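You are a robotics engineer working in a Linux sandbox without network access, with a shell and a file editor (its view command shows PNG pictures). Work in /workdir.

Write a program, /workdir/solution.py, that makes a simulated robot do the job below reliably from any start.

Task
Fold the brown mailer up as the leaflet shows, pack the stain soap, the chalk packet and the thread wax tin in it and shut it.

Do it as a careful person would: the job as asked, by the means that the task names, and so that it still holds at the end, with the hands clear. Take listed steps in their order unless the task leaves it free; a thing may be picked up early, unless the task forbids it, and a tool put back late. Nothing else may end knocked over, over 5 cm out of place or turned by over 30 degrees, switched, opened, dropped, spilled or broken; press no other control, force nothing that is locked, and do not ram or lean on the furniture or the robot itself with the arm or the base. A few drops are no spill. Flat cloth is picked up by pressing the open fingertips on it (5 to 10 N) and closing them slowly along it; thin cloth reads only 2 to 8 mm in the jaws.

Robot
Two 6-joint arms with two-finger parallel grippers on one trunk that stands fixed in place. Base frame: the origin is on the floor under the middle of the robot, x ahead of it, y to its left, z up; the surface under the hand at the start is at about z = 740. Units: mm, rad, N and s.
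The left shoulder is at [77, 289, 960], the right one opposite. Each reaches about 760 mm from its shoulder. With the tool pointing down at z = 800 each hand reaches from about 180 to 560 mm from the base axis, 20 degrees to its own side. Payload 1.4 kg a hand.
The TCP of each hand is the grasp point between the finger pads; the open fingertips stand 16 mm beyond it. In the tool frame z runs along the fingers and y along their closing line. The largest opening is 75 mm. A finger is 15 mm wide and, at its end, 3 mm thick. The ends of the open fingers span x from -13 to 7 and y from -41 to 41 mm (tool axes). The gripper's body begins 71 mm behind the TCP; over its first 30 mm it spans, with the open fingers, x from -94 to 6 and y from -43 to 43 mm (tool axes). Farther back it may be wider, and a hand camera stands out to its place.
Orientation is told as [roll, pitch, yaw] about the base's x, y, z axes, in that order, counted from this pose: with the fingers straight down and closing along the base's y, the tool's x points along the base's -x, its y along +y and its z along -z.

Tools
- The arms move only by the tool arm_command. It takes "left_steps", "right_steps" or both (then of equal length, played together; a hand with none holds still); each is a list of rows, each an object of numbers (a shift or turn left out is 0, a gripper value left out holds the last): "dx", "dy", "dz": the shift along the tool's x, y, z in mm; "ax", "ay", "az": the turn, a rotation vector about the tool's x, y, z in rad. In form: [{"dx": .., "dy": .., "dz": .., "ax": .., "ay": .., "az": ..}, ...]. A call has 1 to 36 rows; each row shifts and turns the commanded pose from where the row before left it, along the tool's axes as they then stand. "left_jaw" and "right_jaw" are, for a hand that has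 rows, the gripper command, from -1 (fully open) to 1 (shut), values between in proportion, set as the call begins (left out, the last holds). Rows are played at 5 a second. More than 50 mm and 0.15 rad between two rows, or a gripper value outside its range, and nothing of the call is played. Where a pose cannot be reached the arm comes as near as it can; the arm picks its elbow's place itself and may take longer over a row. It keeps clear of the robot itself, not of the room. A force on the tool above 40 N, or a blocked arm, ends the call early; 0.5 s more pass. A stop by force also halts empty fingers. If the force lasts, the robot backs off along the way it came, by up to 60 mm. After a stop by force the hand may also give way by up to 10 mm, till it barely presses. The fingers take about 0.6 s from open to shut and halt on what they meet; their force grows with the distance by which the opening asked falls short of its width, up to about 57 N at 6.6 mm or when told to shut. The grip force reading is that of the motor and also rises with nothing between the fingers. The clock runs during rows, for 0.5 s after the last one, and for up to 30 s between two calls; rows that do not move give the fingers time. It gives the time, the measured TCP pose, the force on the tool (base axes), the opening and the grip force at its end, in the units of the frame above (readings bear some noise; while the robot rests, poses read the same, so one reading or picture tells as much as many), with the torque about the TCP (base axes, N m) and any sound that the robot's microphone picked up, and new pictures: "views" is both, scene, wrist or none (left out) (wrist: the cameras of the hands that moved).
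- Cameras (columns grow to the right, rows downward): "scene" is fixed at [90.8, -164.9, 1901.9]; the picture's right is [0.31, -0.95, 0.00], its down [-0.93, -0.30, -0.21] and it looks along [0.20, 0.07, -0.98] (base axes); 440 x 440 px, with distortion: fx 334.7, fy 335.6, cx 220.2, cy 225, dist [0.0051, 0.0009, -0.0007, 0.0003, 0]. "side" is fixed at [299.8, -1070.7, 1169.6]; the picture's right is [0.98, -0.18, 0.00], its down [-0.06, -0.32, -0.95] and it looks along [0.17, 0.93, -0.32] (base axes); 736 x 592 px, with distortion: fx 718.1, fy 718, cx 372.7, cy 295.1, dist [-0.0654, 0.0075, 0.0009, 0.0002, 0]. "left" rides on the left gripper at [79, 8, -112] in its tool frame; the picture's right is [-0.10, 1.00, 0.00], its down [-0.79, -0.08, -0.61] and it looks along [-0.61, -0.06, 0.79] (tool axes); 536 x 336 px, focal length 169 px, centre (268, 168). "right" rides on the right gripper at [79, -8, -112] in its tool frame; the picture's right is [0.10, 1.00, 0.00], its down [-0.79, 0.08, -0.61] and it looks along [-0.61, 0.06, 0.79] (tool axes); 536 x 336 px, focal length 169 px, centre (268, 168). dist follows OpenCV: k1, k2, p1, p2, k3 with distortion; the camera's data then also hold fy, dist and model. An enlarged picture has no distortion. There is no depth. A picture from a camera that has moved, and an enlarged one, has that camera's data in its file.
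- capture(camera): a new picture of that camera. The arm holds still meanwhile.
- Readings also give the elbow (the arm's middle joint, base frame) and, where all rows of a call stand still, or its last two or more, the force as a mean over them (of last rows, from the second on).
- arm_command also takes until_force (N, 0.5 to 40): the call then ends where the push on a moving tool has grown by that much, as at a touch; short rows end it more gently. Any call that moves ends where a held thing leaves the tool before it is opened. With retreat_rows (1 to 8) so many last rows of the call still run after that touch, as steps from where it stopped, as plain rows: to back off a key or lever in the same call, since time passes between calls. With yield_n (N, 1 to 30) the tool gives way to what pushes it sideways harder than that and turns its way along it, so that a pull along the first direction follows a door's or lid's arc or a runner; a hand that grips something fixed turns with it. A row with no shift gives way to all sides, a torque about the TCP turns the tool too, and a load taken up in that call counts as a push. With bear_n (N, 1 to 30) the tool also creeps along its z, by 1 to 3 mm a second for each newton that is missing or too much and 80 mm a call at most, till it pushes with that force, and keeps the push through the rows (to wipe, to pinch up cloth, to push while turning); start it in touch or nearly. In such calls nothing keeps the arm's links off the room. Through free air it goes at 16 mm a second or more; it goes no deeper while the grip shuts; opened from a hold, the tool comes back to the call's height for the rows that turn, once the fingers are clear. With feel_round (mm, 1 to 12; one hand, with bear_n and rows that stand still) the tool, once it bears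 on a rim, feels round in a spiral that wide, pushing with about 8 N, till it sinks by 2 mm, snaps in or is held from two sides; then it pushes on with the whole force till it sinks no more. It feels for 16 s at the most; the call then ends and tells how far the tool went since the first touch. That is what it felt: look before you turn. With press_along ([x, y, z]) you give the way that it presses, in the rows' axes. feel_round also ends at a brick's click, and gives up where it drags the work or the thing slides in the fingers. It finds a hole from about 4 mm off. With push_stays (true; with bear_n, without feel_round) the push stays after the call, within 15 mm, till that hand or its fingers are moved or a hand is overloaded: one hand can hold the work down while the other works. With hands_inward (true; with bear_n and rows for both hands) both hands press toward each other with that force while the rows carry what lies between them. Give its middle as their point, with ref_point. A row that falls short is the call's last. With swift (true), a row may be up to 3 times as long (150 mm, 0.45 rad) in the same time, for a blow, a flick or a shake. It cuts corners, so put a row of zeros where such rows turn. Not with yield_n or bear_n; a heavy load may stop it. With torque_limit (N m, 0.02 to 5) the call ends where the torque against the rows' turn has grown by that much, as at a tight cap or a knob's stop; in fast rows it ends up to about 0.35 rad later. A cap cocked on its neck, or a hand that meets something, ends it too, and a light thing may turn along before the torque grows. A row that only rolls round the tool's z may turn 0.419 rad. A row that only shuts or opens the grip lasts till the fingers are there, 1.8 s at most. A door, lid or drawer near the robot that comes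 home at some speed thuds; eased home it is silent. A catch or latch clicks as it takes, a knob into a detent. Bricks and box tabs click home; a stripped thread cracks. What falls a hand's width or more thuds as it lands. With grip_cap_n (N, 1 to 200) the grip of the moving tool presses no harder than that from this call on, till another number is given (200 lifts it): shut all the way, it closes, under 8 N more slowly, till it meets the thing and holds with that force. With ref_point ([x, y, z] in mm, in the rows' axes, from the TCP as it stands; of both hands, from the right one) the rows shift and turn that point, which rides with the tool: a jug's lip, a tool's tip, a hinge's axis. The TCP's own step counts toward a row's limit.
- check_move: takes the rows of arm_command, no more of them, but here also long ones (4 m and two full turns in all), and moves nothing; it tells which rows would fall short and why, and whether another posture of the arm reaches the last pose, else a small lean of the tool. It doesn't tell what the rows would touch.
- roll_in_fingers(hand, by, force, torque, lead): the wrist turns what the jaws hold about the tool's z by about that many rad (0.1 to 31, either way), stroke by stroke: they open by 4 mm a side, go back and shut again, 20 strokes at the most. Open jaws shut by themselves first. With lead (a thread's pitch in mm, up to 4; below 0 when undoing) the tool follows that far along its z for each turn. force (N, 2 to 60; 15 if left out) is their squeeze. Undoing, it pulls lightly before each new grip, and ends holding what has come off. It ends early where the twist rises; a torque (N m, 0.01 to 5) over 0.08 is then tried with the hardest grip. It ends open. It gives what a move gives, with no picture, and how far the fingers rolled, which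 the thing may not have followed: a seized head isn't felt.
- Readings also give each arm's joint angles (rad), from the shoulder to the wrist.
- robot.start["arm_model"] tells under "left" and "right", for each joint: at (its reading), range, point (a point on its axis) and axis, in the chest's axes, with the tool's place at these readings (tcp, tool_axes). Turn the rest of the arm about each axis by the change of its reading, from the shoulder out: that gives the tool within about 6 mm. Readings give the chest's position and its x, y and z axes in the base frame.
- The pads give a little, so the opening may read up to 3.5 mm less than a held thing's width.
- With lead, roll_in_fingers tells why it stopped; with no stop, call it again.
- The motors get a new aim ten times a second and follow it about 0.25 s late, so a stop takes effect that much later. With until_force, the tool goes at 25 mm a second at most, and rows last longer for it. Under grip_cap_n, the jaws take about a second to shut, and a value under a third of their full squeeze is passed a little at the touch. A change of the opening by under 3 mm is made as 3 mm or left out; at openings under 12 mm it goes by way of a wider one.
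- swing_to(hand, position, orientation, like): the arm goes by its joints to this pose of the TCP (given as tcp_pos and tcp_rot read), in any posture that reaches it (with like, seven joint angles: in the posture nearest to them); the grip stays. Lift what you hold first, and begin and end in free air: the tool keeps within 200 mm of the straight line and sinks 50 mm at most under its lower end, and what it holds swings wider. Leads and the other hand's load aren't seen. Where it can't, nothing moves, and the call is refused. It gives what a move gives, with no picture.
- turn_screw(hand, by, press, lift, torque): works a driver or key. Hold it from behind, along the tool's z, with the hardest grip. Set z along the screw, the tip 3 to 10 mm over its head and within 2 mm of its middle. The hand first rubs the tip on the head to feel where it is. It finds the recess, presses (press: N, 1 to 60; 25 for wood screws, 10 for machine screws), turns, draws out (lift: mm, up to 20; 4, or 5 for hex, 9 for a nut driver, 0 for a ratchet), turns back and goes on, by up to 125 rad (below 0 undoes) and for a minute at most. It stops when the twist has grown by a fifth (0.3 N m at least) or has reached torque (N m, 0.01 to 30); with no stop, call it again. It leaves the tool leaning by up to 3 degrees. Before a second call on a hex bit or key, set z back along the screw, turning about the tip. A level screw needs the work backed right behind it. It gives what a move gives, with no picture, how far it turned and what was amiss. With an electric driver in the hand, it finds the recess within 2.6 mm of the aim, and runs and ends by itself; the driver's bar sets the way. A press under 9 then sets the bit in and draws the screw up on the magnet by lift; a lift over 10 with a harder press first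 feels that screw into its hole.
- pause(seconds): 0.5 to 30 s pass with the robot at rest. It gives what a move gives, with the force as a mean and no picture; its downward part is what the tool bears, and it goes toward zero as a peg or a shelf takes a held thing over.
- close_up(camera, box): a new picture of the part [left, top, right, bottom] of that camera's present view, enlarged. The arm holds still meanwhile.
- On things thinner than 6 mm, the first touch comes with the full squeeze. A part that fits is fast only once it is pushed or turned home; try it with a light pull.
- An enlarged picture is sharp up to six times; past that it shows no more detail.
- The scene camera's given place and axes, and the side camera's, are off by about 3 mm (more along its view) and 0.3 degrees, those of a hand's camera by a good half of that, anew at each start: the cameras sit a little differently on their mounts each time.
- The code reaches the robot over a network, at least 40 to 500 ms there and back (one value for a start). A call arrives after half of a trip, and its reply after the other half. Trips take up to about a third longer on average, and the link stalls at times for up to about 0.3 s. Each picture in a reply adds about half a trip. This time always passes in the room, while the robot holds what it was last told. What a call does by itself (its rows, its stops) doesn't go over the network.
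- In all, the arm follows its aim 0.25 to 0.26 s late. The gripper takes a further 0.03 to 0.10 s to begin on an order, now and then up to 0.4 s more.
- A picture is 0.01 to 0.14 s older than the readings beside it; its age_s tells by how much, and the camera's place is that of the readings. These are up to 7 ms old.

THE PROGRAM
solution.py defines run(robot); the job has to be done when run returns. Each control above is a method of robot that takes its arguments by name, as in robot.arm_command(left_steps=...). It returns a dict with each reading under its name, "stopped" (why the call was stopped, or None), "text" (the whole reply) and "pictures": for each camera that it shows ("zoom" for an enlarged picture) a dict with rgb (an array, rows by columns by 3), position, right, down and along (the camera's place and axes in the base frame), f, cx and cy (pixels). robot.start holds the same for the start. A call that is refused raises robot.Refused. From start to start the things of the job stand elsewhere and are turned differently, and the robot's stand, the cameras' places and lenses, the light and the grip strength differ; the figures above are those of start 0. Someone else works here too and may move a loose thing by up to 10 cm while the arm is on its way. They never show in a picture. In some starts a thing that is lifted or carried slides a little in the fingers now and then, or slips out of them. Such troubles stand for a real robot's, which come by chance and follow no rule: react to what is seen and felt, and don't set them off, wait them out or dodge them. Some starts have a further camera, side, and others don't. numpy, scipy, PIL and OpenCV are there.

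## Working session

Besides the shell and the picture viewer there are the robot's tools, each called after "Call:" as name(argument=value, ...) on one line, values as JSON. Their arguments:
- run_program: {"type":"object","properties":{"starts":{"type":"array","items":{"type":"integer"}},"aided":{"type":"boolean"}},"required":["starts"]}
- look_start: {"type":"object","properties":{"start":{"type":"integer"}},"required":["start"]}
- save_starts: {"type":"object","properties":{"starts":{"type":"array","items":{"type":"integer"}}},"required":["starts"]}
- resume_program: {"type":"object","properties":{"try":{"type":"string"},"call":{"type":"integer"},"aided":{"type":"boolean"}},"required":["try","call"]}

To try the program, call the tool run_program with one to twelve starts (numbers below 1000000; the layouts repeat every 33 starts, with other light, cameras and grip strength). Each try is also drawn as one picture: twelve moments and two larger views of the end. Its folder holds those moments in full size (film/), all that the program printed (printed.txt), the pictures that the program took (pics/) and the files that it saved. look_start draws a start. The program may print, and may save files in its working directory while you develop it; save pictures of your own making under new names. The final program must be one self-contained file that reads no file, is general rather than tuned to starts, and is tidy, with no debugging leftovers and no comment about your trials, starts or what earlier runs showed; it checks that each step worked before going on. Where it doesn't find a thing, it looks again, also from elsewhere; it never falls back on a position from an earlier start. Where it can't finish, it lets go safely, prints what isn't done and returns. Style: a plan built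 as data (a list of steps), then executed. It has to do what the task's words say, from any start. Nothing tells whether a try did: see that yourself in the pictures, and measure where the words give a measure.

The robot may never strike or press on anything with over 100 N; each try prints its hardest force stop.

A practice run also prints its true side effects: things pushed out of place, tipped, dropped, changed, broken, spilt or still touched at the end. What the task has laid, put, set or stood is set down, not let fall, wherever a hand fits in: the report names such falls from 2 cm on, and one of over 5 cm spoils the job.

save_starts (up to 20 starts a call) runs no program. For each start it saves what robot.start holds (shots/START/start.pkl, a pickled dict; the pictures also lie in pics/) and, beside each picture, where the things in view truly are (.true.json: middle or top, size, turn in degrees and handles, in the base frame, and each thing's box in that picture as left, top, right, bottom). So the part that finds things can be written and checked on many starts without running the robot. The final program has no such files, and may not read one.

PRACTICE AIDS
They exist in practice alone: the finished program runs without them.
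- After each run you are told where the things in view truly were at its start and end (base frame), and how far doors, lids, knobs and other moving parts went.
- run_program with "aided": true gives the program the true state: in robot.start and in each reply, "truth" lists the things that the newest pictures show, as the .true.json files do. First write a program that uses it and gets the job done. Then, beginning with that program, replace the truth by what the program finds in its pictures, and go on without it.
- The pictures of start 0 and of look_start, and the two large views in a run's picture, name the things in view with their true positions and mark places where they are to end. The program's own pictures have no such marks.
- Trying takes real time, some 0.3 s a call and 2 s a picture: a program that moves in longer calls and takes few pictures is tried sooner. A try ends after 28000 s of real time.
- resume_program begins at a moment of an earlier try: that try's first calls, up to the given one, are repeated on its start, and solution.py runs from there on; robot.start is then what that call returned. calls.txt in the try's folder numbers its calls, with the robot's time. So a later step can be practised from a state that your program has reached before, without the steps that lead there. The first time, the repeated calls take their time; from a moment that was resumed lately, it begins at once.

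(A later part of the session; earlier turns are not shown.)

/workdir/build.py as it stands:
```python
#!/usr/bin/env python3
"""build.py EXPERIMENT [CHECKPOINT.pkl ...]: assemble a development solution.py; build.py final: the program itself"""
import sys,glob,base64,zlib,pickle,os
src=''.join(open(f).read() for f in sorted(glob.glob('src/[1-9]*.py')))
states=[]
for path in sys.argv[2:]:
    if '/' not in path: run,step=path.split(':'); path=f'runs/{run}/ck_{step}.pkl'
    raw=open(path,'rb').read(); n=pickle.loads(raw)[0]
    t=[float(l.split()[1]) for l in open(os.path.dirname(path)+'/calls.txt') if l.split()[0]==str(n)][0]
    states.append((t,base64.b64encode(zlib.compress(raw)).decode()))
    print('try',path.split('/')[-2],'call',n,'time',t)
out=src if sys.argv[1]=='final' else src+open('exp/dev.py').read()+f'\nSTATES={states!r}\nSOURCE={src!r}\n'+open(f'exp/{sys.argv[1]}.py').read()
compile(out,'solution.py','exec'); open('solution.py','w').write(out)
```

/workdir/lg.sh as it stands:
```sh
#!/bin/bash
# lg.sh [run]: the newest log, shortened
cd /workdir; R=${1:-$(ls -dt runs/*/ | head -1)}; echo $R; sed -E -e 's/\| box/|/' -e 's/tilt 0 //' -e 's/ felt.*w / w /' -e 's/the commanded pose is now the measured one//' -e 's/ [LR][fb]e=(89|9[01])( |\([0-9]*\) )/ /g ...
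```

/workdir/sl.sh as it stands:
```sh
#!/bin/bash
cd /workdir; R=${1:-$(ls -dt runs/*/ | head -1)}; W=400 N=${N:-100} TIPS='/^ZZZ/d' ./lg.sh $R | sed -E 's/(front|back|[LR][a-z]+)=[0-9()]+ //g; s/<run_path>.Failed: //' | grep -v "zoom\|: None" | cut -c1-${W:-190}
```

```bash
cd /workdir && ./sl.sh runs/141_start109 | head -70
```

```text
runs/141_start109
[558] pack_packet: lid=0 | 387 7 -88 err 3.6 0.7 -0.1 soap(-55 1 12 y-90 t0) packet(-55 -30 29 y89 t0)
    [559] scene chalk packet: 366 66 90 true 355 61 769 y1 t0
    560 retake:1468 l tip [-38.  -43.8 124.4] miss [-0.9 -2.6 -1.1] read [5.3 2.9 0.8] w 74.8
    [561] left chalk packet: 363 62 90 true 355 61 769 y1 t0
    562 retake:1472 l tip [-36.8 -44.7 104. ] miss [ 0.2 -2.5 -0.1] read [-0.1 -0.6 -1.9] w 69.7
    563 retake:1472 l tip [-42.4 -40.   84.5] miss [-0.8 -1.9 -0.6] read [-0.7  0.9 -2.2] w 69.7
    564 retake:1472 l tip [-44.2 -35.1  72.5] miss [0.5 0.1 0.7] read [-2.1 -0.1 -1.4] w 69.7
    565 retake:1472 l tip [-46.1 -33.6  60. ] miss [ 1.4 -0.9 -0.3] read [-0.6  1.  -1.2] w 69.7
    566 retake:1472 l tip [-49.7 -32.9  50.6] miss [ 0.1 -2.2 -0.3] read [ 0.3  0.5 -1.1] w 69.7
    567 retake:1472 l tip [-51.1 -28.7  41.4] miss [ 0.8  0.1 -0.9] read [-0.4  0.9 -1.7] w 69.7
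    568 retake:1472 l tip [-52.2 -27.4  35. ] miss [ 1.5 -0.3  0.3] read [-0.6  0.2 -1.7] w 69.7
    569 retake:1472 l tip [-54.9 -26.5  28.5] miss [ 0.3 -0.8  0.5] read [-0.7  0.2 -2.4] w 69.7
    570 retake:1475 l tip [-54.7 -26.2  27.2] miss [ 0.5 -0.5 -0.8] read [-1.6 -0.2 -5.5] w 51.3
[571] retake1475: lid=-2 | 387 7 -88 err 3.6 0.7 -0.1 soap(-55 1 12 y-90 t0) packet(-55 -30 29 y89 t0)
    572 retake:1479 l tip [ -5.  -13.4  34.7] miss [-8.   1.6 -3.2] read [-4.1 -4.   1.8] w 51.3
[573] retake1479: lid=-2 | 387 6 -88 err 3.6 1.7 -0.1 soap(-56 1 12 y-90 t0) packet(-4 -17 36 y90 t14)
    [582] left chalk packet: 377 3 92 true 370 2 751 y2 t0
    583 retake:1481 l tip [-199.   -46.2  127.4] miss [ 1.  -1.2 -2.6] read [-1.6 -2.6 -0.4] w 75.1
[584] retake1481: lid=-2 | 387 6 -88 err 3.6 1.7 -0.1 soap(-57 -0 12 y-91 t0) packet(3 -17 11 y90 t0)
[590] pack_packet: lid=-2 | 387 6 -88 err 4.5 1.3 0.3 soap(-57 -0 12 y-91 t0) packet(3 -17 11 y90 t0)
END calls 590
```

```bash
cd /workdir && cp -r src old/src_142 && python3 build.py final && wc solution.py && (python3 -m pyflakes solution.py 2>&1 | head) ; grep -n "open(\|truth\|pickle\|imwrite\|start [0-9]" solution.py | head; sed -n 1,40p solution.py
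```

```text
 2006 12557 98555 solution.py
python3.13: No module named pyflakes
"""Folds a roll-end mailer from its flat blank, packs three things in it and shuts it.

Units are mm, N and degrees; joint angles and rotation vectors are in rad.
"""
import re
from collections import namedtuple
from itertools import product

import cv2
import numpy as np
from scipy.optimize import least_squares

TABLE = 740.0
HANDS = ("left", "right")
CAMERAS = ("scene", *HANDS)
X, Y, Z = np.eye(3)


class Failed(Exception):
    """A step could not be done."""


# ---------------------------------------------------------------- geometry

def vec(*v):
    return np.array(v, float)


def unit(v):
    return np.asarray(v, float) / np.linalg.norm(v)


def rot(v):
    """Rotation matrix of a rotation vector."""
    return cv2.Rodrigues(np.asarray(v, float))[0]


def rotvec(m):
    v = vec(m[2, 1] - m[1, 2], m[0, 2] - m[2, 0], m[1, 0] - m[0, 1]) / 2
    s, c = np.linalg.norm(v), (np.trace(m) - 1) / 2
```

Call:
run_program(starts=[20,21,22,23,24,25,26,27,28,29,30,31], aided=false)

```text
start 20: the program ran to its end; ended at 1270 s after 701 calls; force stops 0; side effects: none; picture: runs/142_start20/film.png
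truly, at the start (base frame, mm): brown mailer middle [475.0, -32.0, 741.0], turned -8.0 degrees; stain soap middle [205.0, 182.0, 749.0], turned -85.0 degrees; brown mailer inside top [476.0, -28.0, 743.0], turned -8.0 degrees; chalk packet middle [382.0, 372.0, 748.0], turned -98.0 degrees; thread wax tin middle [473.0, -291.0, 748.0], turned 171.0 degrees; brown mailer left front ear middle [336.0, -109.0, 741.0], turned to -0.0 degrees (shut 90.0, open 0.0); brown mailer left outer wall middle [338.0, -14.0, 741.0], turned to 0.0 degrees (shut 90.0, open 0.0); brown mailer left back ear middle [361.0, 79.0, 741.0], turned to 0.0 degrees (shut 90.0, open 0.0); brown mailer left wall top middle [301.0, -9.0, 741.0], turned to 0.0 degrees (shut 90.0, open 0.0); brown mailer left lid wing middle [383.0, 173.0, 741.0], turned to 0.0 degrees (shut 90.0, open 0.0); brown mailer left inner wall middle [264.0, -4.0, 741.0], turned to 0.0 degrees (shut 90.0, open 0.0); brown mailer front wall middle [462.0, -127.0, 741.0], turned to 0.0 degrees (shut 90.0, open 0.0); brown mailer back wall middle [488.0, 63.0, 741.0], turned to -0.0 degrees (shut 90.0, open 0.0); brown mailer lid middle [500.0, 157.0, 741.0], turned to -0.0 degrees (shut 90.0, open 0.0); brown mailer tuck flap middle [512.0, 247.0, 741.0], turned to -0.0 degrees (shut 90.0, open 0.0); brown mailer right front ear middle [589.0, -143.0, 741.0], turned to -0.0 degrees (shut 90.0, open 0.0)
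truly, at the end (base frame, mm): brown mailer middle [383.0, 9.0, 741.0], turned -87.0 degrees; stain soap middle [384.0, 69.0, 752.0], turned -2.0 degrees; brown mailer inside top [387.0, 9.0, 743.0], turned -87.0 degrees; chalk packet middle [363.0, 8.0, 751.0], turned -88.0 degrees; thread wax tin middle [417.0, -43.0, 751.0], turned 174.0 degrees; brown mailer left wall top middle [378.0, 109.0, 810.0], turned to 90.4 degrees (shut 90.0, open 0.0); brown mailer right wall top middle [388.0, -91.0, 811.0], turned to 89.2 degrees (shut 90.0, open 0.0); brown mailer left front ear middle [344.0, 107.0, 775.0], turned to 89.5 degrees (shut 90.0, open 0.0); brown mailer left outer wall middle [377.0, 113.0, 776.0], turned to 89.6 degrees (shut 90.0, open 0.0); brown mailer right front ear middle [354.0, -93.0, 775.0], turned to 89.5 degrees (shut 90.0, open 0.0); brown mailer left lid wing middle [379.0, 100.0, 782.0], turned to 91.6 degrees (shut 90.0, open 0.0); brown mailer left inner wall middle [378.0, 105.0, 776.0], turned to 89.0 degrees (shut 90.0, open 0.0); brown mailer right outer wall middle [389.0, -94.0, 776.0], turned to 89.6 degrees (shut 90.0, open 0.0); brown mailer right lid wing middle [389.0, -83.0, 782.0], turned to 90.2 degrees (shut 90.0, open 0.0); brown mailer right inner wall middle [388.0, -87.0, 777.0], turned to 90.2 degrees (shut 90.0, open 0.0); brown mailer left back ear middle [411.0, 111.0, 774.0], turned to 89.6 degrees (shut 90.0, open 0.0)
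truly, parts that move: brown mailer left front ear turns from 90 (shut) to 0 (open) degrees: -0 at the start, -11.2 to 157.1 on the way, 89.5 at the end; brown mailer left outer wall turns from 90 (shut) to 0 (open) degrees: 0 at the start, -0.1 to 90.4 on the way, 89.6 at the end; brown mailer left back ear turns from 90 (shut) to 0 (open) degrees: 0 at the start, -25.8 to 153.7 on the way, 89.6 at the end; brown mailer left wall top turns from 90 (shut) to 0 (open) degrees: 0 at the start, 0 to 98.4 on the way, 90.4 at the end; brown mailer left lid wing turns from 90 (shut) to 0 (open) degrees: 0 at the start, 0 to 169.4 on the way, 91.6 at the end; brown mailer left inner wall turns from 90 (shut) to 0 (open) degrees: 0 at the start, 0 to 110 on the way, 89 at the end; brown mailer front wall turns from 90 (shut) to 0 (open) degrees: 0 at the start, -1.9 to 140.4 on the way, 89.4 at the end; brown mailer back wall turns from 90 (shut) to 0 (open) degrees: -0 at the start, -0 to 146.9 on the way, 90.8 at the end
The mailer is folded, packed and shut.

start 21: the program ran to its end; ended at 1497 s after 737 calls; force stops 1, the hardest at 40 N; side effects: none; picture: runs/142_start21/film.png
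truly, at the start (base frame, mm): brown mailer middle [455.0, -66.0, 741.0], turned 115.0 degrees; stain soap middle [506.0, 367.0, 749.0], turned -124.0 degrees; brown mailer inside top [452.0, -68.0, 743.0], turned 115.0 degrees; chalk packet middle [277.0, 228.0, 748.0], turned 60.0 degrees; thread wax tin middle [267.0, -374.0, 748.0], turned -40.0 degrees; brown mailer lid middle [282.0, -145.0, 741.0], turned to -0.0 degrees (shut 90.0, open 0.0); brown mailer right inner wall middle [367.0, 128.0, 741.0], turned to 0.0 degrees (shut 90.0, open 0.0); brown mailer right wall top middle [382.0, 94.0, 741.0], turned to 0.0 degrees (shut 90.0, open 0.0); brown mailer back wall middle [368.0, -106.0, 741.0], turned to -0.0 degrees (shut 90.0, open 0.0); brown mailer right outer wall middle [398.0, 60.0, 741.0], turned to 0.0 degrees (shut 90.0, open 0.0); brown mailer right back ear middle [316.0, 11.0, 741.0], turned to 0.0 degrees (shut 90.0, open 0.0); brown mailer right lid wing middle [233.0, -38.0, 741.0], turned to 0.0 degrees (shut 90.0, open 0.0); brown mailer tuck flap middle [200.0, -183.0, 741.0], turned to -0.0 degrees (shut 90.0, open 0.0); brown mailer left lid wing middle [331.0, -253.0, 741.0], turned to 0.0 degrees (shut 90.0, open 0.0); brown mailer left back ear middle [422.0, -221.0, 741.0], turned to 0.0 degrees (shut 90.0, open 0.0); brown mailer right front ear middle [488.0, 89.0, 741.0], turned to -0.0 degrees (shut 90.0, open 0.0)
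truly, at the end (base frame, mm): brown mailer middle [380.0, 1.0, 741.0], turned -92.0 degrees; stain soap middle [386.0, 63.0, 752.0], turned 174.0 degrees; brown mailer inside top [384.0, 1.0, 743.0], turned -92.0 degrees; chalk packet middle [364.0, 2.0, 751.0], turned 87.0 degrees; thread wax tin middle [410.0, -53.0, 751.0], turned -24.0 degrees; brown mailer right wall top middle [377.0, -99.0, 811.0], turned to 88.6 degrees (shut 90.0, open 0.0); brown mailer left wall top middle [384.0, 101.0, 811.0], turned to 90.0 degrees (shut 90.0, open 0.0); brown mailer right front ear middle [343.0, -98.0, 775.0], turned to 89.5 degrees (shut 90.0, open 0.0); brown mailer left front ear middle [349.0, 102.0, 775.0], turned to 89.6 degrees (shut 90.0, open 0.0); brown mailer right outer wall middle [377.0, -102.0, 776.0], turned to 89.6 degrees (shut 90.0, open 0.0); brown mailer right lid wing middle [379.0, -90.0, 782.0], turned to 90.6 degrees (shut 90.0, open 0.0); brown mailer right inner wall middle [377.0, -95.0, 777.0], turned to 90.8 degrees (shut 90.0, open 0.0); brown mailer left outer wall middle [384.0, 105.0, 776.0], turned to 89.6 degrees (shut 90.0, open 0.0); brown mailer left lid wing middle [385.0, 92.0, 782.0], turned to 91.8 degrees (shut 90.0, open 0.0); brown mailer left inner wall middle [384.0, 98.0, 777.0], turned to 89.4 degrees (shut 90.0, open 0.0); brown mailer right back ear middle [411.0, -100.0, 774.0], turned to 89.6 degrees (shut 90.0, open 0.0)
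truly, parts that move: brown mailer lid turns from 90 (shut) to 0 (open) degrees: -0 at the start, -11.2 to 91.5 on the way, 91.5 at the end; brown mailer right inner wall turns from 90 (shut) to 0 (open) degrees: 0 at the start, -0.1 to 109.8 on the way, 90.8 at the end; brown mailer right wall top turns from 90 (shut) to 0 (open) degrees: 0 at the start, -0.6 to 98 on the way, 88.6 at the end; brown mailer back wall turns from 90 (shut) to 0 (open) degrees: -0 at the start, -0.1 to 146.9 on the way, 90.7 at the end; brown mailer right outer wall turns from 90 (shut) to 0 (open) degrees: 0 at the start, -0.1 to 90.5 on the way, 89.6 at the end; brown mailer right back ear turns from 90 (shut) to 0 (open) degrees: 0 at the start, -25.7 to 157.8 on the way, 89.6 at the end; brown mailer right lid wing turns from 90 (shut) to 0 (open) degrees: 0 at the start, 0 to 168.2 on the way, 90.6 at the end; brown mailer tuck flap turns from 90 (shut) to 0 (open) degrees: -0 at the start, -0 to 115.8 on the way, 88.2 at the end
Trouble at 'fold the right ears in': the right front ear stands at 74 degrees.
Trouble at 'pack the thread wax tin': an arm was stopped in row 1 (right hand): the force on the tool passed its limit at 40 N (the readings are from after the stop).
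The mailer is folded, packed and shut.

start 22: the program ran to its end; ended at 1315 s after 697 calls; force stops 0; side effects: none; picture: runs/142_start22/film.png
truly, at the start (base frame, mm): brown mailer middle [450.0, -63.0, 741.0], turned -76.0 degrees; stain soap middle [480.0, 291.0, 749.0], turned 29.0 degrees; brown mailer inside top [454.0, -62.0, 743.0], turned -76.0 degrees; chalk packet middle [311.0, 318.0, 748.0], turned -92.0 degrees; thread wax tin middle [371.0, -402.0, 748.0], turned -84.0 degrees; brown mailer left front ear middle [328.0, 38.0, 741.0], turned to -0.0 degrees (shut 90.0, open 0.0); brown mailer left wall top middle [409.0, 108.0, 741.0], turned to 0.0 degrees (shut 90.0, open 0.0); brown mailer left inner wall middle [400.0, 144.0, 741.0], turned to 0.0 degrees (shut 90.0, open 0.0); brown mailer left outer wall middle [418.0, 71.0, 741.0], turned to 0.0 degrees (shut 90.0, open 0.0); brown mailer front wall middle [357.0, -86.0, 741.0], turned to 0.0 degrees (shut 90.0, open 0.0); brown mailer left back ear middle [512.0, 83.0, 741.0], turned to 0.0 degrees (shut 90.0, open 0.0); brown mailer right front ear middle [389.0, -210.0, 741.0], turned to -0.0 degrees (shut 90.0, open 0.0); brown mailer back wall middle [544.0, -40.0, 741.0], turned to -0.0 degrees (shut 90.0, open 0.0); brown mailer right outer wall middle [483.0, -197.0, 741.0], turned to 0.0 degrees (shut 90.0, open 0.0); brown mailer left lid wing middle [608.0, 96.0, 741.0], turned to 0.0 degrees (shut 90.0, open 0.0); brown mailer right wall top middle [492.0, -234.0, 741.0], turned to 0.0 degrees (shut 90.0, open 0.0)
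truly, at the end (base frame, mm): brown mailer middle [372.0, 5.0, 741.0], turned -91.0 degrees; stain soap middle [377.0, 62.0, 752.0], turned -3.0 degrees; brown mailer inside top [376.0, 5.0, 743.0], turned -91.0 degrees; chalk packet middle [355.0, 6.0, 751.0], turned -180.0 degrees; thread wax tin middle [402.0, -52.0, 751.0], turned -67.0 degrees; brown mailer left wall top middle [373.0, 105.0, 811.0], turned to 89.8 degrees (shut 90.0, open 0.0); brown mailer right wall top middle [370.0, -95.0, 811.0], turned to 88.8 degrees (shut 90.0, open 0.0); brown mailer left front ear middle [339.0, 106.0, 775.0], turned to 89.5 degrees (shut 90.0, open 0.0); brown mailer left outer wall middle [373.0, 109.0, 776.0], turned to 89.6 degrees (shut 90.0, open 0.0); brown mailer left lid wing middle [374.0, 97.0, 782.0], turned to 90.2 degrees (shut 90.0, open 0.0); brown mailer right front ear middle [336.0, -95.0, 775.0], turned to 89.5 degrees (shut 90.0, open 0.0); brown mailer left inner wall middle [373.0, 101.0, 777.0], turned to 89.6 degrees (shut 90.0, open 0.0); brown mailer right outer wall middle [370.0, -99.0, 776.0], turned to 89.6 degrees (shut 90.0, open 0.0); brown mailer right lid wing middle [372.0, -87.0, 782.0], turned to 90.3 degrees (shut 90.0, open 0.0); brown mailer right inner wall middle [370.0, -91.0, 777.0], turned to 90.6 degrees (shut 90.0, open 0.0); brown mailer left back ear middle [406.0, 105.0, 774.0], turned to 89.6 degrees (shut 90.0, open 0.0)
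truly, parts that move: brown mailer left front ear turns from 90 (shut) to 0 (open) degrees: -0 at the start, -10.3 to 153.7 on the way, 89.5 at the end; brown mailer left wall top turns from 90 (shut) to 0 (open) degrees: 0 at the start, 0 to 98.1 on the way, 89.8 at the end; brown mailer left inner wall turns from 90 (shut) to 0 (open) degrees: 0 at the start, -0.2 to 110 on the way, 89.6 at the end; brown mailer left outer wall turns from 90 (shut) to 0 (open) degrees: 0 at the start, -1 to 90.4 on the way, 89.6 at the end; brown mailer front wall turns from 90 (shut) to 0 (open) degrees: 0 at the start, -0.7 to 140 on the way, 89.5 at the end; brown mailer left back ear turns from 90 (shut) to 0 (open) degrees: 0 at the start, -20.4 to 159.1 on the way, 89.6 at the end; brown mailer right front ear turns from 90 (shut) to 0 (open) degrees: -0 at the start, -10.3 to 152.8 on the way, 89.5 at the end; brown mailer back wall turns from 90 (shut) to 0 (open) degrees: -0 at the start, -0 to 145 on the way, 90.8 at the end
Trouble at 'fold the right ears in': the right front ear stands at 68 degrees.
Trouble at 'fold the left ears in': the left front ear stands at 74 degrees.
The mailer is folded, packed and shut.

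start 23: the program ran to its end; ended at 1235 s after 667 calls; force stops 0; side effects: none; picture: runs/142_start23/film.png
truly, at the start (base frame, mm): brown mailer middle [384.0, -153.0, 741.0], turned -76.0 degrees; stain soap middle [401.0, 170.0, 749.0], turned -145.0 degrees; brown mailer inside top [388.0, -152.0, 743.0], turned -76.0 degrees; chalk packet middle [546.0, 219.0, 748.0], turned 99.0 degrees; thread wax tin middle [319.0, -527.0, 748.0], turned 144.0 degrees; brown mailer front wall middle [291.0, -177.0, 741.0], turned to 0.0 degrees (shut 90.0, open 0.0); brown mailer left inner wall middle [331.0, 53.0, 741.0], turned to 0.0 degrees (shut 90.0, open 0.0); brown mailer left wall top middle [340.0, 17.0, 741.0], turned to 0.0 degrees (shut 90.0, open 0.0); brown mailer right front ear middle [324.0, -300.0, 741.0], turned to 0.0 degrees (shut 90.0, open 0.0); brown mailer left front ear middle [261.0, -53.0, 741.0], turned to -0.0 degrees (shut 90.0, open 0.0); brown mailer left outer wall middle [350.0, -20.0, 741.0], turned to 0.0 degrees (shut 90.0, open 0.0); brown mailer right outer wall middle [418.0, -287.0, 741.0], turned to 0.0 degrees (shut 90.0, open 0.0); brown mailer right wall top middle [428.0, -324.0, 741.0], turned to 0.0 degrees (shut 90.0, open 0.0); brown mailer back wall middle [477.0, -129.0, 742.0], turned to 0.0 degrees (shut 90.0, open 0.0); brown mailer left back ear middle [444.0, -6.0, 742.0], turned to 0.0 degrees (shut 90.0, open 0.0); brown mailer right inner wall middle [437.0, -360.0, 741.0], turned to 0.0 degrees (shut 90.0, open 0.0)
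truly, at the end (base frame, mm): brown mailer middle [388.0, 3.0, 741.0], turned -87.0 degrees; stain soap middle [388.0, 62.0, 752.0], turned -180.0 degrees; brown mailer inside top [392.0, 3.0, 743.0], turned -87.0 degrees; chalk packet middle [369.0, 1.0, 751.0], turned 93.0 degrees; thread wax tin middle [414.0, -51.0, 751.0], turned -140.0 degrees; brown mailer right wall top middle [393.0, -97.0, 811.0], turned to 89.4 degrees (shut 90.0, open 0.0); brown mailer left wall top middle [383.0, 103.0, 810.0], turned to 90.4 degrees (shut 90.0, open 0.0); brown mailer right front ear middle [359.0, -99.0, 775.0], turned to 89.5 degrees (shut 90.0, open 0.0); brown mailer left front ear middle [349.0, 101.0, 775.0], turned to 89.5 degrees (shut 90.0, open 0.0); brown mailer right outer wall middle [394.0, -101.0, 776.0], turned to 89.6 degrees (shut 90.0, open 0.0); brown mailer left outer wall middle [383.0, 106.0, 776.0], turned to 89.6 degrees (shut 90.0, open 0.0); brown mailer right lid wing middle [394.0, -89.0, 782.0], turned to 90.9 degrees (shut 90.0, open 0.0); brown mailer left lid wing middle [385.0, 94.0, 782.0], turned to 90.7 degrees (shut 90.0, open 0.0); brown mailer right inner wall middle [393.0, -94.0, 777.0], turned to 90.0 degrees (shut 90.0, open 0.0); brown mailer left inner wall middle [383.0, 99.0, 776.0], turned to 89.0 degrees (shut 90.0, open 0.0); brown mailer left back ear middle [416.0, 104.0, 774.0], turned to 89.7 degrees (shut 90.0, open 0.0)
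truly, parts that move: brown mailer front wall turns from 90 (shut) to 0 (open) degrees: 0 at the start, -1.9 to 143.3 on the way, 89.3 at the end; brown mailer left inner wall turns from 90 (shut) to 0 (open) degrees: 0 at the start, -0.1 to 108.3 on the way, 89 at the end; brown mailer left wall top turns from 90 (shut) to 0 (open) degrees: 0 at the start, 0 to 98.5 on the way, 90.4 at the end; brown mailer right front ear turns from 90 (shut) to 0 (open) degrees: 0 at the start, -19 to 142.9 on the way, 89.5 at the end; brown mailer left front ear turns from 90 (shut) to 0 (open) degrees: -0 at the start, -19 to 152.5 on the way, 89.5 at the end; brown mailer left outer wall turns from 90 (shut) to 0 (open) degrees: 0 at the start, -0.1 to 90.4 on the way, 89.6 at the end; brown mailer right outer wall turns from 90 (shut) to 0 (open) degrees: 0 at the start, -0.1 to 90.4 on the way, 89.6 at the end; brown mailer right wall top turns from 90 (shut) to 0 (open) degrees: 0 at the start, -0.5 to 95.8 on the way, 89.4 at the end
The mailer is folded, packed and shut.

start 24: the program ran to its end; ended at 1293 s after 685 calls; force stops 0; side effects: none; picture: runs/142_start24/film.png
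truly, at the start (base frame, mm): brown mailer middle [437.0, 11.0, 741.0], turned -87.0 degrees; stain soap middle [369.0, 384.0, 749.0], turned -90.0 degrees; brown mailer inside top [441.0, 11.0, 743.0], turned -87.0 degrees; chalk packet middle [560.0, 234.0, 748.0], turned 16.0 degrees; thread wax tin middle [403.0, -336.0, 748.0], turned 58.0 degrees; brown mailer right front ear middle [350.0, -122.0, 741.0], turned to -0.0 degrees (shut 90.0, open 0.0); brown mailer front wall middle [342.0, 5.0, 741.0], turned to 0.0 degrees (shut 90.0, open 0.0); brown mailer right outer wall middle [445.0, -127.0, 741.0], turned to 0.0 degrees (shut 90.0, open 0.0); brown mailer left front ear middle [335.0, 133.0, 741.0], turned to -0.0 degrees (shut 90.0, open 0.0); brown mailer right wall top middle [447.0, -165.0, 741.0], turned to 0.0 degrees (shut 90.0, open 0.0); brown mailer right inner wall middle [449.0, -202.0, 741.0], turned to 0.0 degrees (shut 90.0, open 0.0); brown mailer left wall top middle [427.0, 186.0, 741.0], turned to 0.0 degrees (shut 90.0, open 0.0); brown mailer left outer wall middle [429.0, 149.0, 741.0], turned to 0.0 degrees (shut 90.0, open 0.0); brown mailer left inner wall middle [425.0, 224.0, 741.0], turned to 0.0 degrees (shut 90.0, open 0.0); brown mailer right back ear middle [539.0, -111.0, 741.0], turned to 0.0 degrees (shut 90.0, open 0.0); brown mailer back wall middle [533.0, 16.0, 741.0], turned to -0.0 degrees (shut 90.0, open 0.0)
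truly, at the end (base frame, mm): brown mailer middle [375.0, 13.0, 741.0], turned -89.0 degrees; stain soap middle [379.0, 71.0, 752.0], turned 179.0 degrees; brown mailer inside top [379.0, 13.0, 743.0], turned -89.0 degrees; chalk packet middle [358.0, 14.0, 751.0], turned 1.0 degrees; thread wax tin middle [406.0, -40.0, 751.0], turned 64.0 degrees; brown mailer left wall top middle [373.0, 113.0, 810.0], turned to 91.0 degrees (shut 90.0, open 0.0); brown mailer right wall top middle [377.0, -87.0, 811.0], turned to 88.1 degrees (shut 90.0, open 0.0); brown mailer left front ear middle [339.0, 112.0, 775.0], turned to 89.6 degrees (shut 90.0, open 0.0); brown mailer right front ear middle [343.0, -88.0, 775.0], turned to 89.5 degrees (shut 90.0, open 0.0); brown mailer left outer wall middle [373.0, 116.0, 776.0], turned to 89.6 degrees (shut 90.0, open 0.0); brown mailer left lid wing middle [374.0, 105.0, 782.0], turned to 90.8 degrees (shut 90.0, open 0.0); brown mailer left inner wall middle [373.0, 109.0, 776.0], turned to 88.4 degrees (shut 90.0, open 0.0); brown mailer right outer wall middle [377.0, -91.0, 776.0], turned to 89.6 degrees (shut 90.0, open 0.0); brown mailer right lid wing middle [378.0, -79.0, 782.0], turned to 90.4 degrees (shut 90.0, open 0.0); brown mailer right inner wall middle [377.0, -83.0, 777.0], turned to 91.3 degrees (shut 90.0, open 0.0); brown mailer left back ear middle [406.0, 114.0, 774.0], turned to 89.6 degrees (shut 90.0, open 0.0)
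truly, parts that move: brown mailer right front ear turns from 90 (shut) to 0 (open) degrees: -0 at the start, -15.3 to 150.1 on the way, 89.5 at the end; brown mailer front wall turns from 90 (shut) to 0 (open) degrees: 0 at the start, -2.1 to 142.3 on the way, 89.3 at the end; brown mailer right outer wall turns from 90 (shut) to 0 (open) degrees: 0 at the start, -0.1 to 90.4 on the way, 89.6 at the end; brown mailer left front ear turns from 90 (shut) to 0 (open) degrees: -0 at the start, -15.3 to 156 on the way, 89.6 at the end; brown mailer right wall top turns from 90 (shut) to 0 (open) degrees: 0 at the start, -0.6 to 90.8 on the way, 88.1 at the end; brown mailer right inner wall turns from 90 (shut) to 0 (open) degrees: 0 at the start, 0 to 113.8 on the way, 91.3 at the end; brown mailer left wall top turns from 90 (shut) to 0 (open) degrees: 0 at the start, 0 to 99.5 on the way, 91 at the end; brown mailer left outer wall turns from 90 (shut) to 0 (open) degrees: 0 at the start, -0.1 to 90.4 on the way, 89.6 at the end
Trouble at 'fold the right ears in': the right front ear stands at 69 degrees.
The mailer is folded, packed and shut.

start 25: the program ran to its end; ended at 1431 s after 706 calls; force stops 0; side effects: none; picture: runs/142_start25/film.png
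truly, at the start (base frame, mm): brown mailer middle [396.0, -81.0, 741.0], turned 160.0 degrees; stain soap middle [301.0, 224.0, 749.0], turned -137.0 degrees; brown mailer inside top [394.0, -84.0, 743.0], turned 160.0 degrees; chalk packet middle [571.0, 97.0, 748.0], turned -39.0 degrees; thread wax tin middle [586.0, -401.0, 748.0], turned -12.0 degrees; brown mailer lid middle [332.0, -260.0, 741.0], turned to -0.0 degrees (shut 90.0, open 0.0); brown mailer back wall middle [363.0, -171.0, 741.0], turned to -0.0 degrees (shut 90.0, open 0.0); brown mailer left lid wing middle [442.0, -300.0, 741.0], turned to 0.0 degrees (shut 90.0, open 0.0); brown mailer left back ear middle [484.0, -213.0, 741.0], turned to 0.0 degrees (shut 90.0, open 0.0); brown mailer tuck flap middle [301.0, -346.0, 741.0], turned to -0.0 degrees (shut 90.0, open 0.0); brown mailer right lid wing middle [220.0, -221.0, 741.0], turned to 0.0 degrees (shut 90.0, open 0.0); brown mailer right back ear middle [244.0, -127.0, 741.0], turned to 0.0 degrees (shut 90.0, open 0.0); brown mailer right front ear middle [307.0, 51.0, 741.0], turned to -0.0 degrees (shut 90.0, open 0.0); brown mailer left outer wall middle [526.0, -127.0, 741.0], turned to 0.0 degrees (shut 90.0, open 0.0); brown mailer left wall top middle [561.0, -140.0, 741.0], turned to 0.0 degrees (shut 90.0, open 0.0); brown mailer right outer wall middle [266.0, -34.0, 741.0], turned to 0.0 degrees (shut 90.0, open 0.0)
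truly, at the end (base frame, mm): brown mailer middle [388.0, -1.0, 741.0], turned -91.0 degrees; stain soap middle [390.0, 57.0, 752.0], turned 178.0 degrees; brown mailer inside top [392.0, -1.0, 743.0], turned -91.0 degrees; chalk packet middle [372.0, 4.0, 751.0], turned 4.0 degrees; thread wax tin middle [411.0, -59.0, 751.0], turned -3.0 degrees; brown mailer left wall top middle [390.0, 99.0, 811.0], turned to 89.8 degrees (shut 90.0, open 0.0); brown mailer right wall top middle [385.0, -101.0, 811.0], turned to 90.0 degrees (shut 90.0, open 0.0); brown mailer left front ear middle [355.0, 100.0, 775.0], turned to 89.5 degrees (shut 90.0, open 0.0); brown mailer right front ear middle [351.0, -100.0, 775.0], turned to 89.5 degrees (shut 90.0, open 0.0); brown mailer left outer wall middle [390.0, 102.0, 776.0], turned to 89.6 degrees (shut 90.0, open 0.0); brown mailer left lid wing middle [390.0, 91.0, 782.0], turned to 90.7 degrees (shut 90.0, open 0.0); brown mailer left inner wall middle [389.0, 95.0, 777.0], turned to 89.6 degrees (shut 90.0, open 0.0); brown mailer right outer wall middle [385.0, -105.0, 776.0], turned to 89.6 degrees (shut 90.0, open 0.0); brown mailer right lid wing middle [386.0, -93.0, 782.0], turned to 90.9 degrees (shut 90.0, open 0.0); brown mailer right inner wall middle [386.0, -97.0, 777.0], turned to 89.4 degrees (shut 90.0, open 0.0); brown mailer left back ear middle [423.0, 98.0, 774.0], turned to 89.6 degrees (shut 90.0, open 0.0)
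truly, parts that move: brown mailer lid turns from 90 (shut) to 0 (open) degrees: -0 at the start, -11.5 to 91.1 on the way, 91.1 at the end; brown mailer back wall turns from 90 (shut) to 0 (open) degrees: -0 at the start, -0.1 to 145.4 on the way, 91.1 at the end; brown mailer left lid wing turns from 90 (shut) to 0 (open) degrees: 0 at the start, 0 to 167.9 on the way, 90.7 at the end; brown mailer left back ear turns from 90 (shut) to 0 (open) degrees: 0 at the start, -21.6 to 159.6 on the way, 89.6 at the end; brown mailer tuck flap turns from 90 (shut) to 0 (open) degrees: -0 at the start, -0 to 116.2 on the way, 88.5 at the end; brown mailer right lid wing turns from 90 (shut) to 0 (open) degrees: 0 at the start, 0 to 168.3 on the way, 90.9 at the end; brown mailer right back ear turns from 90 (shut) to 0 (open) degrees: 0 at the start, -21.6 to 153.9 on the way, 89.6 at the end; brown mailer right front ear turns from 90 (shut) to 0 (open) degrees: -0 at the start, -13 to 155.9 on the way, 89.5 at the end
Trouble at 'fold the right ears in': the right front ear stands at 76 degrees.
The mailer is folded, packed and shut.

start 26: the program ran to its end; ended at 1124 s after 651 calls; force stops 0; side effects: none; picture: runs/142_start26/film.png
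truly, at the start (base frame, mm): brown mailer middle [434.0, -42.0, 741.0], turned -76.0 degrees; stain soap middle [577.0, 238.0, 749.0], turned 111.0 degrees; brown mailer inside top [438.0, -41.0, 743.0], turned -76.0 degrees; chalk packet middle [472.0, 366.0, 748.0], turned 100.0 degrees; thread wax tin middle [561.0, -466.0, 748.0], turned -8.0 degrees; brown mailer left front ear middle [311.0, 59.0, 741.0], turned to -0.0 degrees (shut 90.0, open 0.0); brown mailer left wall top middle [391.0, 129.0, 741.0], turned to 0.0 degrees (shut 90.0, open 0.0); brown mailer left inner wall middle [382.0, 165.0, 741.0], turned to 0.0 degrees (shut 90.0, open 0.0); brown mailer left outer wall middle [401.0, 92.0, 741.0], turned to 0.0 degrees (shut 90.0, open 0.0); brown mailer right front ear middle [374.0, -189.0, 741.0], turned to -0.0 degrees (shut 90.0, open 0.0); brown mailer front wall middle [341.0, -65.0, 741.0], turned to 0.0 degrees (shut 90.0, open 0.0); brown mailer left back ear middle [495.0, 105.0, 741.0], turned to 0.0 degrees (shut 90.0, open 0.0); brown mailer right outer wall middle [468.0, -176.0, 741.0], turned to 0.0 degrees (shut 90.0, open 0.0); brown mailer right wall top middle [477.0, -212.0, 741.0], turned to 0.0 degrees (shut 90.0, open 0.0); brown mailer right inner wall middle [486.0, -248.0, 741.0], turned to 0.0 degrees (shut 90.0, open 0.0); brown mailer back wall middle [528.0, -18.0, 741.0], turned to -0.0 degrees (shut 90.0, open 0.0)
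truly, at the end (base frame, mm): brown mailer middle [399.0, 7.0, 741.0], turned -85.0 degrees; stain soap middle [393.0, 69.0, 752.0], turned -179.0 degrees; brown mailer inside top [403.0, 7.0, 743.0], turned -85.0 degrees; chalk packet middle [387.0, 7.0, 751.0], turned 95.0 degrees; thread wax tin middle [437.0, -44.0, 751.0], turned 15.0 degrees; brown mailer left wall top middle [391.0, 107.0, 811.0], turned to 90.3 degrees (shut 90.0, open 0.0); brown mailer right wall top middle [408.0, -93.0, 811.0], turned to 86.0 degrees (shut 90.0, open 0.0); brown mailer left front ear middle [357.0, 104.0, 775.0], turned to 89.7 degrees (shut 90.0, open 0.0); brown mailer left outer wall middle [391.0, 110.0, 776.0], turned to 89.6 degrees (shut 90.0, open 0.0); brown mailer left lid wing middle [393.0, 98.0, 782.0], turned to 90.1 degrees (shut 90.0, open 0.0); brown mailer left inner wall middle [391.0, 103.0, 776.0], turned to 89.1 degrees (shut 90.0, open 0.0); brown mailer right front ear middle [374.0, -96.0, 775.0], turned to 89.5 degrees (shut 90.0, open 0.0); brown mailer right outer wall middle [408.0, -96.0, 776.0], turned to 89.6 degrees (shut 90.0, open 0.0); brown mailer right lid wing middle [408.0, -85.0, 782.0], turned to 89.8 degrees (shut 90.0, open 0.0); brown mailer left back ear middle [424.0, 109.0, 774.0], turned to 89.7 degrees (shut 90.0, open 0.0); brown mailer right inner wall middle [408.0, -89.0, 777.0], turned to 93.4 degrees (shut 90.0, open 0.0)
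truly, parts that move: brown mailer left front ear turns from 90 (shut) to 0 (open) degrees: -0 at the start, -13.3 to 154.7 on the way, 89.7 at the end; brown mailer left wall top turns from 90 (shut) to 0 (open) degrees: 0 at the start, 0 to 98.3 on the way, 90.3 at the end; brown mailer left inner wall turns from 90 (shut) to 0 (open) degrees: 0 at the start, -0.2 to 111.4 on the way, 89.1 at the end; brown mailer left outer wall turns from 90 (shut) to 0 (open) degrees: 0 at the start, -0.1 to 90.4 on the way, 89.6 at the end; brown mailer right front ear turns from 90 (shut) to 0 (open) degrees: -0 at the start, -13.3 to 148 on the way, 89.5 at the end; brown mailer front wall turns from 90 (shut) to 0 (open) degrees: 0 at the start, -2.3 to 141.4 on the way, 89.4 at the end; brown mailer left back ear turns from 90 (shut) to 0 (open) degrees: 0 at the start, -22.6 to 158.2 on the way, 89.7 at the end; brown mailer right outer wall turns from 90 (shut) to 0 (open) degrees: 0 at the start, -0.2 to 90.4 on the way, 89.6 at the end
The mailer is folded, packed and shut.

start 27: the program ran to its end; ended at 1366 s after 696 calls; force stops 0; side effects: none; picture: runs/142_start27/film.png
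truly, at the start (base frame, mm): brown mailer middle [364.0, -108.0, 741.0], turned -75.0 degrees; stain soap middle [440.0, 239.0, 749.0], turned -112.0 degrees; brown mailer inside top [368.0, -107.0, 743.0], turned -75.0 degrees; chalk packet middle [312.0, 200.0, 748.0], turned 11.0 degrees; thread wax tin middle [222.0, -368.0, 748.0], turned -176.0 degrees; brown mailer left inner wall middle [307.0, 98.0, 741.0], turned to 0.0 degrees (shut 90.0, open 0.0); brown mailer left wall top middle [317.0, 62.0, 741.0], turned to 0.0 degrees (shut 90.0, open 0.0); brown mailer right front ear middle [306.0, -256.0, 741.0], turned to -0.0 degrees (shut 90.0, open 0.0); brown mailer right outer wall middle [400.0, -241.0, 741.0], turned to 0.0 degrees (shut 90.0, open 0.0); brown mailer front wall middle [271.0, -133.0, 741.0], turned to 0.0 degrees (shut 90.0, open 0.0); brown mailer left outer wall middle [327.0, 25.0, 741.0], turned to 0.0 degrees (shut 90.0, open 0.0); brown mailer right wall top middle [410.0, -277.0, 741.0], turned to 0.0 degrees (shut 90.0, open 0.0); brown mailer left back ear middle [421.0, 40.0, 741.0], turned to 0.0 degrees (shut 90.0, open 0.0); brown mailer right inner wall middle [420.0, -313.0, 741.0], turned to 0.0 degrees (shut 90.0, open 0.0); brown mailer left front ear middle [239.0, -10.0, 741.0], turned to -0.0 degrees (shut 90.0, open 0.0); brown mailer right back ear middle [489.0, -206.0, 741.0], turned to 0.0 degrees (shut 90.0, open 0.0)
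truly, at the end (base frame, mm): brown mailer middle [360.0, -8.0, 741.0], turned -89.0 degrees; stain soap middle [364.0, 49.0, 752.0], turned 180.0 degrees; brown mailer inside top [364.0, -8.0, 743.0], turned -89.0 degrees; chalk packet middle [343.0, -9.0, 751.0], turned 0.0 degrees; thread wax tin middle [390.0, -62.0, 751.0], turned -152.0 degrees; brown mailer right wall top middle [361.0, -108.0, 811.0], turned to 88.0 degrees (shut 90.0, open 0.0); brown mailer left wall top middle [359.0, 92.0, 811.0], turned to 88.9 degrees (shut 90.0, open 0.0); brown mailer right front ear middle [327.0, -108.0, 775.0], turned to 89.5 degrees (shut 90.0, open 0.0); brown mailer left front ear middle [325.0, 92.0, 775.0], turned to 89.5 degrees (shut 90.0, open 0.0); brown mailer right outer wall middle [361.0, -111.0, 776.0], turned to 89.6 degrees (shut 90.0, open 0.0); brown mailer right lid wing middle [362.0, -99.0, 782.0], turned to 91.6 degrees (shut 90.0, open 0.0); brown mailer left outer wall middle [359.0, 96.0, 776.0], turned to 89.6 degrees (shut 90.0, open 0.0); brown mailer right inner wall middle [361.0, -104.0, 777.0], turned to 91.4 degrees (shut 90.0, open 0.0); brown mailer left lid wing middle [361.0, 83.0, 782.0], turned to 91.5 degrees (shut 90.0, open 0.0); brown mailer left inner wall middle [359.0, 89.0, 777.0], turned to 90.5 degrees (shut 90.0, open 0.0); brown mailer right back ear middle [395.0, -108.0, 774.0], turned to 89.6 degrees (shut 90.0, open 0.0)
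truly, parts that move: brown mailer left inner wall turns from 90 (shut) to 0 (open) degrees: 0 at the start, -0.1 to 109.9 on the way, 90.5 at the end; brown mailer left wall top turns from 90 (shut) to 0 (open) degrees: 0 at the start, 0 to 98.9 on the way, 88.9 at the end; brown mailer right front ear turns from 90 (shut) to 0 (open) degrees: -0 at the start, -17.6 to 151.2 on the way, 89.5 at the end; brown mailer right outer wall turns from 90 (shut) to 0 (open) degrees: 0 at the start, -0.1 to 90.6 on the way, 89.6 at the end; brown mailer front wall turns from 90 (shut) to 0 (open) degrees: 0 at the start, -1.5 to 142.9 on the way, 89.5 at the end; brown mailer left outer wall turns from 90 (shut) to 0 (open) degrees: 0 at the start, -0.1 to 90.4 on the way, 89.6 at the end; brown mailer right wall top turns from 90 (shut) to 0 (open) degrees: 0 at the start, -0.5 to 90.4 on the way, 88 at the end; brown mailer left back ear turns from 90 (shut) to 0 (open) degrees: 0 at the start, -22.5 to 158.9 on the way, 89.6 at the end
The mailer is folded, packed and shut.

start 28: the program ran to its end; ended at 1671 s after 830 calls; force stops 1, the hardest at 40 N; side effects: none; picture: runs/142_start28/film.png
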